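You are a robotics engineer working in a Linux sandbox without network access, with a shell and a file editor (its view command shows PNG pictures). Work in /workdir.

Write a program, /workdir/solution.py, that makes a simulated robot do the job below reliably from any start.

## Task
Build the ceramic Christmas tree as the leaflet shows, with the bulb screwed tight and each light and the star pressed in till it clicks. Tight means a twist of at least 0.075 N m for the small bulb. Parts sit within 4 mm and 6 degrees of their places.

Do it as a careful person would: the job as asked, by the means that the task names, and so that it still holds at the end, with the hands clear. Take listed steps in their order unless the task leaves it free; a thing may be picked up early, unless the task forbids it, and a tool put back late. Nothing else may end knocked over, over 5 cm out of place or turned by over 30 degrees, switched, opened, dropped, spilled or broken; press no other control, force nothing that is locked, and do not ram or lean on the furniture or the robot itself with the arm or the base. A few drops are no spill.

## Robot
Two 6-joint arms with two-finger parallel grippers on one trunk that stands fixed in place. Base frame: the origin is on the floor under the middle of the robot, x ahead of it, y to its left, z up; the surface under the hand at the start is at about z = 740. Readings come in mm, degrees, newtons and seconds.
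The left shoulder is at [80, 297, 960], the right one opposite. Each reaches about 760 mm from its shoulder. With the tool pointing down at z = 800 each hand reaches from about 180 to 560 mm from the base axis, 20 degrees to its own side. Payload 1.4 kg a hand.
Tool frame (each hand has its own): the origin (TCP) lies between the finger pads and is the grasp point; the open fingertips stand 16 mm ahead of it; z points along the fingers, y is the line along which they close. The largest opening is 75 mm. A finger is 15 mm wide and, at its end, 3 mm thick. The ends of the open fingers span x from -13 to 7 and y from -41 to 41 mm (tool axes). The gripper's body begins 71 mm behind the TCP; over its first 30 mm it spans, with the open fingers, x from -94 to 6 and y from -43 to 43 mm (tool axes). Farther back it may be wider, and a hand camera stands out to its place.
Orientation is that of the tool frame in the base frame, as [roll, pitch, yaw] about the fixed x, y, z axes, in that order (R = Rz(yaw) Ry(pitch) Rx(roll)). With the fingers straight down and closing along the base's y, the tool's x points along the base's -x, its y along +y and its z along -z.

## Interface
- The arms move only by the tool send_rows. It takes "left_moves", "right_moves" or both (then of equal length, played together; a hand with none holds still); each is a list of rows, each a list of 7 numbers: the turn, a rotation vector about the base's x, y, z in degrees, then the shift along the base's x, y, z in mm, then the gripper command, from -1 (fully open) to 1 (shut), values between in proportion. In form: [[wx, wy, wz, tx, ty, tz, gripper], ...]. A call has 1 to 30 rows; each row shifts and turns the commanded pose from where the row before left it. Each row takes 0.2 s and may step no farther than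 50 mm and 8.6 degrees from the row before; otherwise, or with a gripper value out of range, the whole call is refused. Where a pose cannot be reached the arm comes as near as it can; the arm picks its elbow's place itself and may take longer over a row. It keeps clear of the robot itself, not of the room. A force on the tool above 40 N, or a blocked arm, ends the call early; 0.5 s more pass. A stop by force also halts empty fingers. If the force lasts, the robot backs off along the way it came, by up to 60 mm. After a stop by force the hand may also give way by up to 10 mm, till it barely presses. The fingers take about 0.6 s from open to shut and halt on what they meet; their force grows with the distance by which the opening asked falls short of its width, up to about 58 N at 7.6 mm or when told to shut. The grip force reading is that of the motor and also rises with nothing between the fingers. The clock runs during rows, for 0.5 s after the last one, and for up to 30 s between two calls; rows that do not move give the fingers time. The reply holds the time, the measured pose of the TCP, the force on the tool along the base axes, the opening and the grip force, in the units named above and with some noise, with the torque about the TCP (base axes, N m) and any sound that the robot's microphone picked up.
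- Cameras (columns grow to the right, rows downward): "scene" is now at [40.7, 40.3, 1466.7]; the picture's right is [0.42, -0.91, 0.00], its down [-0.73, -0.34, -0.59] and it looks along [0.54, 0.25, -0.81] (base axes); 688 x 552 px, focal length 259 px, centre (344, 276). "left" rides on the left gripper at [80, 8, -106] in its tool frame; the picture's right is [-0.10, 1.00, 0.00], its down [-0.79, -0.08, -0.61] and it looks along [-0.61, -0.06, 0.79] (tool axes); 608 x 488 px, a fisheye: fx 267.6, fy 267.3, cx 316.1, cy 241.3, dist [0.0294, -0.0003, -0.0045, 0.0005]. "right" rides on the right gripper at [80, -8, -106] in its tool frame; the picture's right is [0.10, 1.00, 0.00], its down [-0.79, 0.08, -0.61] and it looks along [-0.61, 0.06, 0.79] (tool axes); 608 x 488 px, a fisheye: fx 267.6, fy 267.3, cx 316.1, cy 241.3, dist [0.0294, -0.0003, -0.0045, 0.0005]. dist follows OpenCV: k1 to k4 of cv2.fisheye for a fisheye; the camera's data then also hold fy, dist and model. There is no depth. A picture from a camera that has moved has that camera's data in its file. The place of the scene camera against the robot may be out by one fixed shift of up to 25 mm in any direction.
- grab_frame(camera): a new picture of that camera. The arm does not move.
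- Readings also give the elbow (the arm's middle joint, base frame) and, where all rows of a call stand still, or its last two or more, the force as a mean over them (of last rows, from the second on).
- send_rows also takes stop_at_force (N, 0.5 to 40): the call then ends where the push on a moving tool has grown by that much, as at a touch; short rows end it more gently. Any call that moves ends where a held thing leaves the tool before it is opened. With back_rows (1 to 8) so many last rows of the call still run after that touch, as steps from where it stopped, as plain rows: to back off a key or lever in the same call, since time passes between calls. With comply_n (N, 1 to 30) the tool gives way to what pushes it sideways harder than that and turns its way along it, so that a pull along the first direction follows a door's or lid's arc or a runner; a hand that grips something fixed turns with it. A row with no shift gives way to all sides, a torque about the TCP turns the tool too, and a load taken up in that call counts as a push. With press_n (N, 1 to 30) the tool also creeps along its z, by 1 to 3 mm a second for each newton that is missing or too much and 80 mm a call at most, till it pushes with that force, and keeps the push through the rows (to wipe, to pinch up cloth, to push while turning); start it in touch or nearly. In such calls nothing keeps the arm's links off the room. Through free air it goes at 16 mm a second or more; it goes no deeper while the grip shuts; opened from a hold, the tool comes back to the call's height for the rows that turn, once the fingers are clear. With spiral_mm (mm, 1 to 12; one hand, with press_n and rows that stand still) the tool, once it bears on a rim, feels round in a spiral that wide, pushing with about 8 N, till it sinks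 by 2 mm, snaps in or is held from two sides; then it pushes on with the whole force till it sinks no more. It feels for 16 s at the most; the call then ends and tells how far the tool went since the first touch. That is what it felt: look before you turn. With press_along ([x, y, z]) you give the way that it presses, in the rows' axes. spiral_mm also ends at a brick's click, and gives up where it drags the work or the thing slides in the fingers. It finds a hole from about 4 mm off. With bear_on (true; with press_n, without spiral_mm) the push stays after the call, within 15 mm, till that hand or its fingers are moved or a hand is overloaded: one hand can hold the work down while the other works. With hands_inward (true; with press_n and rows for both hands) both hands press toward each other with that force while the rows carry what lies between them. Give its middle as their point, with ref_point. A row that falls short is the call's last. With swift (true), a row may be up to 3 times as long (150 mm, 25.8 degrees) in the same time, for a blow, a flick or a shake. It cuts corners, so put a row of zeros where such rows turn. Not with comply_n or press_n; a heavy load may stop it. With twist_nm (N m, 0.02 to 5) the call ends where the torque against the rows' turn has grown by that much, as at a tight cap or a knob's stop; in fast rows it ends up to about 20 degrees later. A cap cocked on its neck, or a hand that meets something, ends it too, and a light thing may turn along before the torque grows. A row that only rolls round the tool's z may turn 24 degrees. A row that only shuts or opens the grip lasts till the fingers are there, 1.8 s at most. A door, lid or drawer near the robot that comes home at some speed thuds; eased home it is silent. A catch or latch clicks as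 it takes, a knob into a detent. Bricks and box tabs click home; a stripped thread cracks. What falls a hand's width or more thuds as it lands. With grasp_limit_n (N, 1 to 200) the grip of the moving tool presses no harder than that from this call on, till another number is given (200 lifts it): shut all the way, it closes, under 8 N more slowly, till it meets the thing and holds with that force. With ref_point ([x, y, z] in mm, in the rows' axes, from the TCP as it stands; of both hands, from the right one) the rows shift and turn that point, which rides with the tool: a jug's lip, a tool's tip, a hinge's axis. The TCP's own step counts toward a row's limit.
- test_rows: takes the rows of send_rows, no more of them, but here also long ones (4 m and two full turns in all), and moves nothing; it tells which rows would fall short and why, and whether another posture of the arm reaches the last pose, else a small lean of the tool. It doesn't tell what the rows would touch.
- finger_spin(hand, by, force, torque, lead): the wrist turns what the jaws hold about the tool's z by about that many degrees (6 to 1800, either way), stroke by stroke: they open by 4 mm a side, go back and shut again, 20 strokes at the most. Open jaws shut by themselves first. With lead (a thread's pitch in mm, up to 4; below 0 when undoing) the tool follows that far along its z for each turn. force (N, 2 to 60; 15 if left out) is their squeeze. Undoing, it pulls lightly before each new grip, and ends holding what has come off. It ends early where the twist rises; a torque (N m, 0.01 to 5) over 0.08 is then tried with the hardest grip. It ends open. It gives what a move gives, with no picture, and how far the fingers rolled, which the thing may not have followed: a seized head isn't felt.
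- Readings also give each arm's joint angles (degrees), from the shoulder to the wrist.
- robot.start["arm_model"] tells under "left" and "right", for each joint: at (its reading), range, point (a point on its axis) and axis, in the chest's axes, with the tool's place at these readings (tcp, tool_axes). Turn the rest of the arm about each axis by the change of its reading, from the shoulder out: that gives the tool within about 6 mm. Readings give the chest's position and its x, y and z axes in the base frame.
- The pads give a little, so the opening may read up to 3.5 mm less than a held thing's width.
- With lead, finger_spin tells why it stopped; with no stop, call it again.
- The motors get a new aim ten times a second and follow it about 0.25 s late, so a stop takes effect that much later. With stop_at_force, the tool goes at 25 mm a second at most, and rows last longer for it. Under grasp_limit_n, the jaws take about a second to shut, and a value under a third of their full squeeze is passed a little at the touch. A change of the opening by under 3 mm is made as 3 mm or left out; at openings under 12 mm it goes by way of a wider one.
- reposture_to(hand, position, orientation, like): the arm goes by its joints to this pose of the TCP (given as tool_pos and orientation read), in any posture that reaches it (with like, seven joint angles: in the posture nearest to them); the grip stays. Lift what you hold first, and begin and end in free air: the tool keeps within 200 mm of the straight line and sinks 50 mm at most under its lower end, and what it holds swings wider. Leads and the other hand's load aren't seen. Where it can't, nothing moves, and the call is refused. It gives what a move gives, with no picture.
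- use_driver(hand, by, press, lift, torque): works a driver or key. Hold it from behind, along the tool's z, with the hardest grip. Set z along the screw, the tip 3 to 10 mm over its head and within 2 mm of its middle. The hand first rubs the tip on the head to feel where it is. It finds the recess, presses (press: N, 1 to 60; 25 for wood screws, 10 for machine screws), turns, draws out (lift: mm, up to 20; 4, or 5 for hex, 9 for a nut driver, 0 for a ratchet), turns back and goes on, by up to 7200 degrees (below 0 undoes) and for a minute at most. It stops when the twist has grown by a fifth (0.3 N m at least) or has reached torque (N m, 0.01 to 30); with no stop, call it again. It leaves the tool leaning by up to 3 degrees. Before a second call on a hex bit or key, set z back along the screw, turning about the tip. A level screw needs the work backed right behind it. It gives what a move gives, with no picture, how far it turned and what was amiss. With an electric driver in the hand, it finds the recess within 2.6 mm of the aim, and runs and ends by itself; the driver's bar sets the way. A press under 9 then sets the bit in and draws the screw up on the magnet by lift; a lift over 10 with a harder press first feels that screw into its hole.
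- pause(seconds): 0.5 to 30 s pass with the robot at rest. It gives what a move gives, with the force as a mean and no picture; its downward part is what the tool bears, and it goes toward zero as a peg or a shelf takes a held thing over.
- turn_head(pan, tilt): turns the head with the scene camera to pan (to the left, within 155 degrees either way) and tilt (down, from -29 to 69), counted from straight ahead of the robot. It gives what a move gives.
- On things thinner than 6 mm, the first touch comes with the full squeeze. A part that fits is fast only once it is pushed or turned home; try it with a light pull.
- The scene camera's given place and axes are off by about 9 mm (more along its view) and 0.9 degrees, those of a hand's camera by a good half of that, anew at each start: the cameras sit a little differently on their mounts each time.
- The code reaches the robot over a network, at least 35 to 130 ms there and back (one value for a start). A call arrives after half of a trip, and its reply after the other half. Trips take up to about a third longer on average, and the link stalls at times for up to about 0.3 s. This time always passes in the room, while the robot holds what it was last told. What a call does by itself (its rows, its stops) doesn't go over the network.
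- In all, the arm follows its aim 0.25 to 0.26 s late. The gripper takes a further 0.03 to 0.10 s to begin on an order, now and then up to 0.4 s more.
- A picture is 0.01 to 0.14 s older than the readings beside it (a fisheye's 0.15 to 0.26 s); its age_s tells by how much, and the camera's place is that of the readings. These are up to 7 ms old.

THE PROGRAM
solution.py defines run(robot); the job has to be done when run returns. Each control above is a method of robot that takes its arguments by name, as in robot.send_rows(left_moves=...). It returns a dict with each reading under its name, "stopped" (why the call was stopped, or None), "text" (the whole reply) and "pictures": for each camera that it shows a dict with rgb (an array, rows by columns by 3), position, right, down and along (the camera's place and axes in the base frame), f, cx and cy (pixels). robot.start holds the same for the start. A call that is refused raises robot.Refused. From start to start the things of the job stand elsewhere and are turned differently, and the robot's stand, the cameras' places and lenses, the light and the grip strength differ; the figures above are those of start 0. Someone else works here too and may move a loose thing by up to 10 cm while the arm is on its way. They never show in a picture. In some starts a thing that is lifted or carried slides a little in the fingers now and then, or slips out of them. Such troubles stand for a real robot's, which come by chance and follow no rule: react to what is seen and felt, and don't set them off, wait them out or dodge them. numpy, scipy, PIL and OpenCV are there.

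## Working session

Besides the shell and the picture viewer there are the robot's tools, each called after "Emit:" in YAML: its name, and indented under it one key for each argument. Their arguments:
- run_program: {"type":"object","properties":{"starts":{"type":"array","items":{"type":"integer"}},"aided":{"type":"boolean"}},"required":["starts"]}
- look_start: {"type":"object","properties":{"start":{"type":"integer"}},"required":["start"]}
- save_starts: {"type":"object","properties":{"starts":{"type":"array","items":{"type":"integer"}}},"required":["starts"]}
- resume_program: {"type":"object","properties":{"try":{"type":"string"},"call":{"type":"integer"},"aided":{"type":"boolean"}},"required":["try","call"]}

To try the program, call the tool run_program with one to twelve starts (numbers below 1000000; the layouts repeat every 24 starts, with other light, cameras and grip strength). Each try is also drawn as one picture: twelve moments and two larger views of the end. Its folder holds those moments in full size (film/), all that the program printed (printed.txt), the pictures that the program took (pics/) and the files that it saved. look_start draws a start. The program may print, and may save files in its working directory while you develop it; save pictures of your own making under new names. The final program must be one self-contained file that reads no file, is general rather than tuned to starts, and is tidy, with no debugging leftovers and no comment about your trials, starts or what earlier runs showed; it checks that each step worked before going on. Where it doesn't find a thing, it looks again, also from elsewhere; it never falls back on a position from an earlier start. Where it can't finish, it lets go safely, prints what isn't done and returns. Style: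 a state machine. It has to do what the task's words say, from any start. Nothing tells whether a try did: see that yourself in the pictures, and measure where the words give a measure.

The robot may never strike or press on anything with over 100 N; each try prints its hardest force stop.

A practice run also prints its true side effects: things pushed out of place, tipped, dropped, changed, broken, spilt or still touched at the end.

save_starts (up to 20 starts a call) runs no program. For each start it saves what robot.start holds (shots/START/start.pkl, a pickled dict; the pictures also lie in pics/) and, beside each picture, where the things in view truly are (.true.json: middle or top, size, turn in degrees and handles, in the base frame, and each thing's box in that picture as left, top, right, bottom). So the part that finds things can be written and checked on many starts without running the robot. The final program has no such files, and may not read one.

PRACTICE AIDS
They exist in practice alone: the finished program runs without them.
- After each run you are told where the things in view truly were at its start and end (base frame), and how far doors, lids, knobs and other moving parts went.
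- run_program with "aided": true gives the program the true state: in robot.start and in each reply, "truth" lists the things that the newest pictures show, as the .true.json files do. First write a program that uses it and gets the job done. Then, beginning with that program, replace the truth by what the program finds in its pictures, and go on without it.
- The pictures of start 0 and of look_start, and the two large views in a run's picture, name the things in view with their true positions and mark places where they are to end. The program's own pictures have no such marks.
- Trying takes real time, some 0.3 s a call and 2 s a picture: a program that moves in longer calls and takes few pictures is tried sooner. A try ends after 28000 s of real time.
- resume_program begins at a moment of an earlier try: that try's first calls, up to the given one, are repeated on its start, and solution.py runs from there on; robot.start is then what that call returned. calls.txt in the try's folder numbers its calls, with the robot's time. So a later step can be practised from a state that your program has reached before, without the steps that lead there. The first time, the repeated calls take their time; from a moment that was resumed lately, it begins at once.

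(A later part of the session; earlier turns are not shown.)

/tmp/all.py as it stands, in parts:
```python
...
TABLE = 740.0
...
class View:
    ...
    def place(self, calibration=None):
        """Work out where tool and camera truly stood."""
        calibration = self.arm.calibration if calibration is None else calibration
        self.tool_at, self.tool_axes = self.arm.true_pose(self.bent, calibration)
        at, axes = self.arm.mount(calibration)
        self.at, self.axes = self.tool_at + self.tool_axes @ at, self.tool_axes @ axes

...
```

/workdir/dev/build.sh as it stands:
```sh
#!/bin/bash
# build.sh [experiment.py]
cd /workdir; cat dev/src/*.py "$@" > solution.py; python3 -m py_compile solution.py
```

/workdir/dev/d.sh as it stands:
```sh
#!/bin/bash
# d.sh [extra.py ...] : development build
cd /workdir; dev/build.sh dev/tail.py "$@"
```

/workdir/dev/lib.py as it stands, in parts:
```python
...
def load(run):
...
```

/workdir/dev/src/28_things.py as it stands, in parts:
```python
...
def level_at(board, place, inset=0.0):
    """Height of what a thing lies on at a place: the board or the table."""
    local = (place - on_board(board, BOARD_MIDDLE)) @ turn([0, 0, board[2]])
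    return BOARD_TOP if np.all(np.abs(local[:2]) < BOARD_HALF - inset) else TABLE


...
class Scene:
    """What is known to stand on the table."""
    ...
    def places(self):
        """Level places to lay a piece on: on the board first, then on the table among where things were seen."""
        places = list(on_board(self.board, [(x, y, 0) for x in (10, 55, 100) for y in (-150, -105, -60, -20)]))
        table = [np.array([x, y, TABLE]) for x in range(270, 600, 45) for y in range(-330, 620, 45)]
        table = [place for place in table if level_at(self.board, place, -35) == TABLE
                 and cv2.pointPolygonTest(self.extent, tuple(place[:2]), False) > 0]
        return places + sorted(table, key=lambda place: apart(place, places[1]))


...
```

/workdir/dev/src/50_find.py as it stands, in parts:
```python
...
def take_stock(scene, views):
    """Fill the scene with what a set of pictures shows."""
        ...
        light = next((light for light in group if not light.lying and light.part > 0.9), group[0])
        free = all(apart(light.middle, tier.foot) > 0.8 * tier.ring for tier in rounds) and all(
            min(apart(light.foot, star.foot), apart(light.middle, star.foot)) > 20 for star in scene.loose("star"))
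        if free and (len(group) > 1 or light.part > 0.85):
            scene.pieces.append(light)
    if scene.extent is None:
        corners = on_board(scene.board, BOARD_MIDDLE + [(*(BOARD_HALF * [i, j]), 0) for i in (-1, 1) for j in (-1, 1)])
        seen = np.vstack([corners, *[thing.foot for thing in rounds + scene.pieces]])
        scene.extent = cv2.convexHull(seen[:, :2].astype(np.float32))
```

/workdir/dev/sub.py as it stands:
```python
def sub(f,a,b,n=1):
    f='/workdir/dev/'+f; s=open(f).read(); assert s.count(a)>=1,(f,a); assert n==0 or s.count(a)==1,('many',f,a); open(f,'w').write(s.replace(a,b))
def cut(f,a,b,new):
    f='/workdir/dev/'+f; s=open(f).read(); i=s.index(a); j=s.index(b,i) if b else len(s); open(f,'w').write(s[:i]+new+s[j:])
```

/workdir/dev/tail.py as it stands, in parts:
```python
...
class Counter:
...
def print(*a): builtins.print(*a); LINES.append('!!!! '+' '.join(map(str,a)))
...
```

View /tmp/m.png

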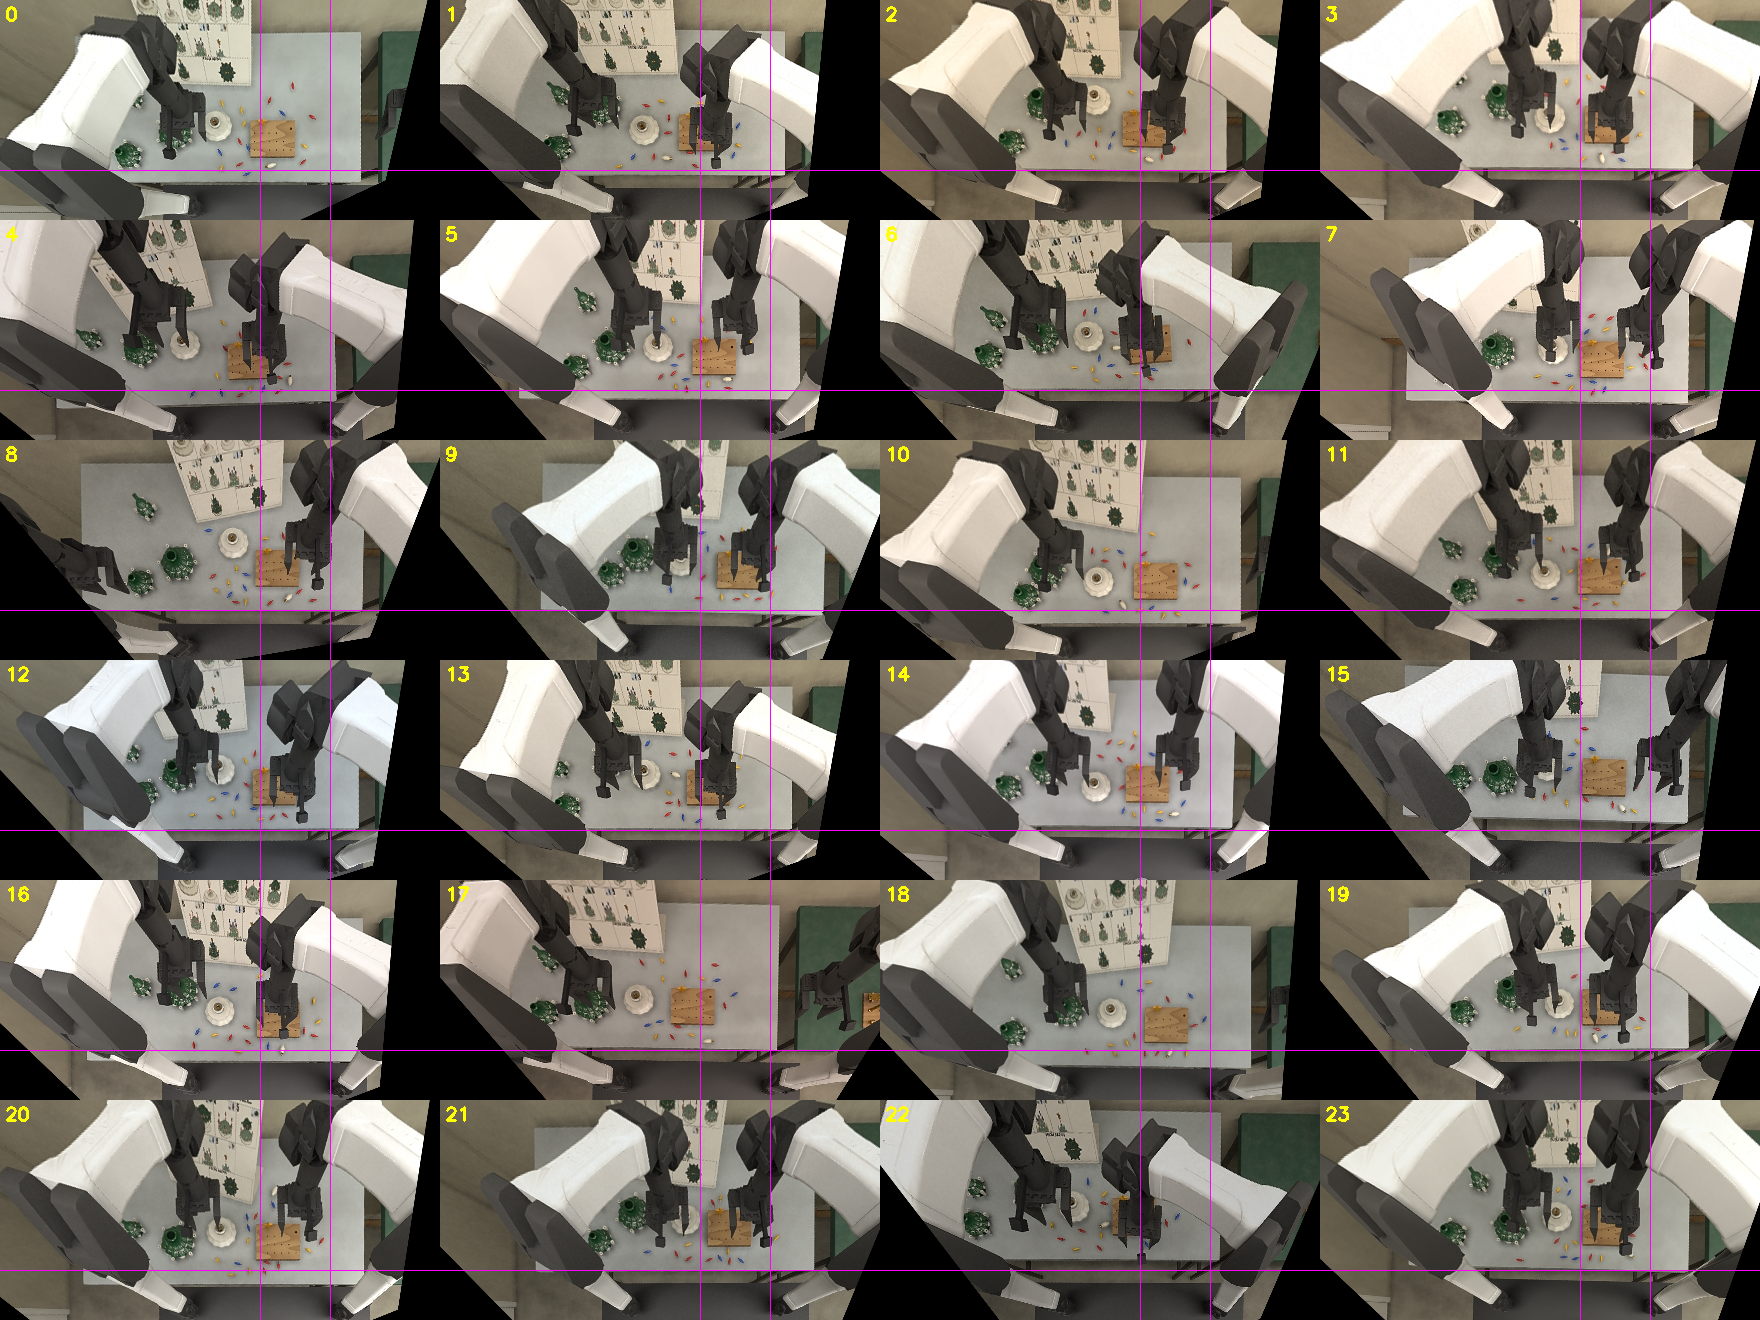

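```bash
cd /workdir/dev; python3 - <<'E'
from sub import *
sub('src/28_things.py',"""        table = [np.array([x, y, TABLE]) for x in range(270, 600, 45) for y in range(-330, 620, 45)]
        table = [place for place in table if level_at(self.board, place, -35) == TABLE
                 and cv2.pointPolygonTest(self.extent, tuple(place[:2]), False) > 0]
""","""        (near, right), (_, left) = self.extent
        table = [np.array([x, y, TABLE]) for x in np.arange(near + 20, 600, 45) for y in np.arange(right, left, 45)]
        table = [place for place in table if level_at(self.board, place, -35) == TABLE]
""")
sub('src/50_find.py',"scene.extent = cv2.convexHull(seen[:, :2].astype(np.float32))","scene.extent = seen[:, :2].min(0), seen[:, :2].max(0)")
E
cat > t.py <<'E'
from plot import *
out={}
for st in range(121,145):
    run=('040' if st<133 else '043')+f'_start{st}'
    b,V,S=load(run); b=pickle.loads(S[min(k for k in S if k!='end' and k>0)][1])
    e=[i for i,x in enumerate(V.entries) if x['state']=='calibrate']; vs=[v for v in V[e[-10]:e[-1]+1] if v.bent[2]>38 or st>=133]
    sc=Scene(); sc.board=b.scene.board; take_stock(sc,vs); b.scene=sc
    for p in b.scene.pieces: p.view=None
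    sc=b.scene; out[st%24]=(sc,b.left,b.right)
    print(st%24,dict(collections.Counter(p.kind for p in sc.pieces)),len(sc.pieces),[None if t.foot is None else t.foot[:2].round() for t in [sc.base,*sc.tiers]],sc.leaflet is not None,flush=True)
pickle.dump(out,open('/workdir/dev/scenes.pkl','wb'))
E
cp t.py scenes.py; time python3 scenes.py
```

```text
1 {'star': 1, 'bulb': 1, 'blue': 4, 'red': 6, 'yellow': 5} 17 [array([461., 257.]), array([574., 452.]), array([372., 668.]), array([623., 646.])] True
2 {'star': 1, 'bulb': 1, 'yellow': 5, 'blue': 4, 'red': 6} 17 [array([598., 212.]), array([574., 466.]), array([382., 620.]), array([700., 721.])] True
3 {'star': 1, 'bulb': 1, 'red': 6, 'yellow': 5, 'blue': 4} 17 [array([478., 141.]), array([558., 357.]), array([458., 605.]), array([681., 578.])] True
4 {'star': 1, 'bulb': 1, 'red': 6, 'yellow': 5, 'blue': 4} 17 [array([477., 354.]), array([456., 573.]), array([299., 773.]), array([499., 816.])] True
5 {'star': 1, 'bulb': 1, 'blue': 4, 'yellow': 5, 'red': 6} 17 [array([442., 200.]), array([439., 424.]), array([338., 600.]), array([662., 548.])] True
6 {'star': 1, 'bulb': 1, 'red': 6, 'blue': 4, 'yellow': 5} 17 [array([486., 247.]), array([484., 467.]), array([386., 727.]), array([565., 694.])] True
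7 {'star': 1, 'bulb': 1, 'blue': 4, 'red': 6, 'yellow': 5} 17 [array([457., 158.]), array([448., 429.]), array([345., 679.]), array([562., 632.])] True
8 {'star': 1, 'bulb': 1, 'yellow': 5, 'red': 6, 'blue': 4} 17 [array([578., 134.]), array([483., 403.]), array([391., 588.]), array([746., 556.])] True
9 {'star': 1, 'bulb': 1, 'yellow': 5, 'red': 6, 'blue': 4} 17 [array([492., 100.]), array([521., 311.]), array([426., 442.]), array([686., 527.])] True
10 {'star': 1, 'bulb': 1, 'red': 6, 'blue': 4, 'yellow': 5} 17 [array([397., 198.]), array([452., 446.]), array([335., 543.]), array([693., 682.])] True
11 {'star': 1, 'bulb': 1, 'blue': 4, 'yellow': 5, 'red': 6} 17 [array([414., 131.]), array([490., 347.]), array([345., 526.]), array([544., 573.])] True
12 {'star': 1, 'bulb': 1, 'red': 6, 'blue': 4, 'yellow': 5} 17 [array([533., 205.]), array([507., 409.]), array([409., 579.]), array([615., 657.])] True
13 {'star': 1, 'bulb': 1, 'yellow': 5, 'red': 6, 'blue': 4} 17 [array([516., 291.]), array([584., 467.]), array([349., 681.]), array([542., 725.])] True
14 {'star': 1, 'bulb': 1, 'red': 6, 'blue': 4, 'yellow': 5} 17 [array([436., 224.]), array([536., 470.]), array([438., 661.]), array([680., 699.])] True
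15 {'star': 1, 'bulb': 1, 'red': 6, 'blue': 4, 'yellow': 5} 17 [array([539., 151.]), array([475., 375.]), array([470., 574.]), array([658., 650.])] True
16 {'star': 1, 'bulb': 1, 'yellow': 5, 'red': 6, 'blue': 4} 17 [array([450., 208.]), array([554., 399.]), array([348., 675.]), array([575., 593.])] True
17 {'star': 1, 'bulb': 1, 'blue': 4, 'red': 6, 'yellow': 5} 17 [array([468., 292.]), array([442., 525.]), array([393., 744.]), array([648., 728.])] True
18 {'star': 1, 'bulb': 1, 'red': 6, 'blue': 4, 'yellow': 5} 17 [array([462., 141.]), array([475., 360.]), array([358., 624.]), array([680., 640.])] True
19 {'star': 1, 'bulb': 1, 'blue': 4, 'red': 6, 'yellow': 5} 17 [array([477.,  95.]), array([530., 324.]), array([432., 568.]), array([694., 556.])] True
20 {'star': 1, 'bulb': 1, 'blue': 4, 'yellow': 5, 'red': 6} 17 [array([442., 197.]), array([398., 408.]), array([296., 668.]), array([459., 621.])] True
21 {'star': 1, 'bulb': 1, 'red': 6, 'yellow': 5, 'blue': 4} 17 [array([498.,  85.]), array([527., 336.]), array([395., 507.]), array([604., 525.])] True
22 {'star': 1, 'bulb': 1, 'blue': 4, 'red': 6, 'yellow': 5} 17 [array([533., 328.]), array([595., 529.]), array([437., 792.]), array([610., 792.])] True
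23 {'star': 1, 'bulb': 1, 'yellow': 5, 'red': 6, 'blue': 4} 17 [array([497., 116.]), array([438., 340.]), array([395., 621.]), array([660., 497.])] True
0 {'star': 1, 'bulb': 1, 'blue': 4, 'red': 6, 'yellow': 5} 17 [array([479., 236.]), array([453., 436.]), array([343., 665.]), array([620., 635.])] True
real	1m29.825s
user	1m42.173s
sys	0m1.211s
```

```bash
cd /workdir/dev; (python3 dry.py 0 1 2 3 4 5 6 7 8 9 10 11 > /tmp/a.txt &  python3 dry.py 12 13 14 15 16 17 18 19 20 21 22 23 > /tmp/b.txt; wait); cat /tmp/a.txt /tmp/b.txt
```

```text
0 14s station -125 blL reL yeL blL/0/-10/13/-14 yeL baL/-8/20/75/0 @(-48,-12) buR . laL/19/20/75/0>0 ... reR . reR/-90/45/56/0 . reR . miL/52/20/75/0>0 .. yeL . yeL . yeR . smL/30/50/75/0>0 .. blR . blL ..
1 14s station -127 reL reL reL/-15/25/24/0 yeL/-90/25/56/0 reL/-90/45/56/0 baL/-6/20/75/0 @(-12,-48) buL . laL/16/20/75/0>0 .... reR . reL . miL/49/20/75/0>0 ... yeL . yeR/-15/45/24/0 . smL/31/50/75/0>0 blR . blR . blL . blR ..
2 13s station -142 yeL blL reL yeL/-90/50/56/0 baL/-9/20/75/0 @(-108,-36) buR . laL/17/20/75/0>0 .. reR . reR/-15/45/24/0 . reL . reR . miL/44/20/75/0>0 .. yeR . yeL . yeL/0/10/21/0 . DRAW smL/33/78/75/2 129 smL/33/40/75/0>0 .. blR . blL ..
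3 11s station -143 reL/-90/25/56/0 reL yeL/-15/45/24/0 buR . laL/6/20/75/0>0 ... reR . reR . reL . miL/37/20/75/0>0 ... yeR . yeR . DRAW smL/24/55/75/2 130 smL/24/30/75/0>0 blR . blL . blL . blL ..
4 13s station -121 yeL reL/0/10/21/7 baL/7/20/75/0 @(-84,-108) buR . laL/34/20/75/0>0 ... reR . reL . reR . miL/63/20/75/0>0 . yeR . yeR . yeL . yeL . smL/49/50/75/0>0 blR . blR/15/10/24/0 . blL . blL ..
5 14s station -127 blL reL yeL buL/-90/10/67/0 . laL/18/20/75/0>0 .. reR . reL . reL . reL . miL/47/20/75/0>0 . yeR . yeL . yeR . yeL/-90/45/56/0 . smL/22/50/75/0>0 . blL . blL . blL ..
6 13s station -127 blL buL reL blL/0/25/21/-7 baL/-7/20/75/0 @(-36,-36) . laL/21/20/75/0>0 ... reL . reL . reR . miL/52/20/75/0>0 yeL . yeL . yeL . yeL . yeR/-90/25/56/0 . smL/37/40/75/0>0 .. blR . blL ..
7 16s station -131 yeL/30/10/27/-7 blL reR/-90/45/56/0 buR . laL/18/20/75/0>0 ... reR . reL . reR/-90/25/56/0 . miL/53/20/75/0>0 . yeL . yeL . yeR . yeL . smL/33/40/75/0>0 .. blR/0/10/21/0 . blL ..
8 13s station -143 yeL reL yeL baL/-17/20/75/0 @(-84,36) buR . laL/13/20/75/0>0 .... reL . reR . miL/41/20/75/0>0 .. yeL . yeL . yeR/-90/35/56/0 . DRAW smL/20/65/75/2 130 smL/20/40/75/0>0 blL . blL . blL/30/50/27/0 . blL ..
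9 12s station -146 blL baL/-24/20/75/0 @(-24,0) buR . laL/1/20/75/0>0 ... reR . reR . reR . miL/21/20/75/0>0 . yeR . yeR . yeR . yeR . smL/19/50/75/0>0 . blL . blR . blR/-90/50/56/0 ..
10 17s station -124 reL buL . laL/20/20/75/0>0 ... reL . reL . reL . miL/41/20/75/0>0 .. yeL . yeR . yeR . DRAW smL/31/70/75/2 129 smL/31/40/75/0>0 blR . blL . blL/-15/25/24/0 . blR ..
11 15s station -139 blL buR . laL/6/20/75/0>0 .. reL . reR . reL . reR . miL/38/20/75/0>0 . yeR/0/10/21/0 . yeR . yeR/-15/45/24/0 . yeR . smL/29/30/75/0>0 . blR . blL . blL/0/10/21/0 ..
12 12s station -131 blL blL reL yeL reL baL/-11/20/75/0 @(-48,-24) buR . laL/13/20/75/0>0 .... reL . reR/-90/45/56/0 . miL/38/20/75/0>0 .. yeL . yeL . yeL . smL/32/50/75/0>0 .. blR . blL/-90/10/56/0 ..
13 16s station -130 yeL buL reL reL/-90/35/56/0 reL/-90/50/56/0 RAKEl33 RAKEl33 blL/-90/45/56/0>PARK baL/-1/20/75/0 @(-48,-96) . laL/17/20/75/0>0 ... reR . reL . reL . miL/52/20/75/0>0 ... yeR . yeR/-90/50/56/0 . smL/41/50/75/0>0 . blL . blL . blL ..
14 12s station -126 reL/15/45/24/0 RAKEl33 RAKEl33 yeL/89/50/56/0 . laL/19/20/75/0>0 .. reL/-15/25/24/0 . reL . reL . reL . miL/43/20/75/0>0 .. yeR . yeL . yeL . DRAW smL/32/70/75/2 130 smL/32/40/75/0>0 ... blR ..
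15 17s station -133 yeL reL blL blL/-90/50/56/0 RAKEl33 yeR/15/50/24/0 RAKEr33 RAKEr33 RAKEr33 baL/-17/20/75/0 @(-48,12) blL/-30/50/27/-7 buR . laL/10/20/75/0>0 . reR . reR . reL . reR . reR/-30/50/27/0 . miL/33/20/75/0>0 ... yeL/0/35/21/0 . yeL . DRAW smL/30/55/75/2 130 smL/30/30/75/0>0 ... blR ..
16 14s station -127 blL blL buR . laL/11/20/75/0>0 . reL . reL . reR . reL . reL . miL/52/20/75/0>0 . yeR . yeL . yeL . yeR/-90/45/56/0 . smL/29/30/75/0>0 .. blR . blL ..
17 14s station -122 blL blL yeL baL/-1/20/75/0 @(-72,-48) . laL/30/20/75/0>0 reR . reR/-30/45/27/0 . reL . reL . reL . reL/0/10/13/-14 . miL/53/30/75/0>0 . yeR . yeL/15/25/24/0 . yeL . yeL/-30/45/27/0 . DRAW smL/36/65/75/2 130 smL/36/40/75/0>0 .. blR/-15/45/24/0 . blR ..
18 15s station -132 blL/15/35/24/0 yeL/15/45/24/0 buR . laL/8/20/75/0>0 . reR . reR . reL . reL . reR . miL/47/20/75/0>0 . yeR . yeL . yeL . yeL . DRAW smL/28/60/75/2 129 smL/28/30/75/0>0 . blR . blR/-90/35/56/0 . blR ..
19 10s station -156 reL/15/35/24/0 yeL buR . laL/2/20/75/0>0 ... reR/0/35/21/0 . reL . reR/-90/50/56/0 . miL/35/20/75/0>0 ... yeL . yeL . smL/21/50/75/0>0 . blR . blR/-90/35/56/0 . blL ..
20 21s station -128 buR/-90/45/67/0 . laL/17/20/75/0>0 . reR . reR . reR . reL/0/10/13/-14 . reR . miL/57/20/75/0>0 yeL . yeL . yeL . yeR . yeR . smL/38/20/75/0>0 blR . blL . blL/-15/25/24/0 . blL ..
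21 16s station -144 yeL yeL baL/-26/20/75/0 @(-36,24) buR . laL/4/20/75/0>0 .. reR . reR . reR . reL . miL/31/20/75/0>0 .. yeR . yeR . yeR . smL/22/30/75/0>0 blR . blR . blL . blL ..
22 12s station -121 yeL reL reL buL yeL reL/-90/45/56/0 baL/3/20/75/0 @(-144,-84) . laL/23/30/75/0>0 ... reL . reR . reL . miL/52/40/75/0>0 ... yeL . yeL . DRAW smL/41/70/75/2 130 smL/41/40/75/0>0 blR . blR . blR . blL ..
23 12s station -144 reL yeL blL/-15/35/24/-7 blL/-90/50/56/0>PARK reR/-90/45/56/0 baL/-22/20/75/0 @(-12,24) buR . laL/5/20/75/0>0 ... reR/-90/25/56/0 . reL . reR . miL/43/20/75/0>0 . yeR . yeR . yeL . yeL . smL/18/40/75/0>0 .. blL . blL ..
```

```bash
cd /workdir/dev; cat > ex/guard.py <<'E'

T0=time.time()
def STOP(b,state): return len(b.troubles)>4 or time.time()-T0>5400
E
./d.sh dev/ex/guard.py
```

```text
(no output)
```

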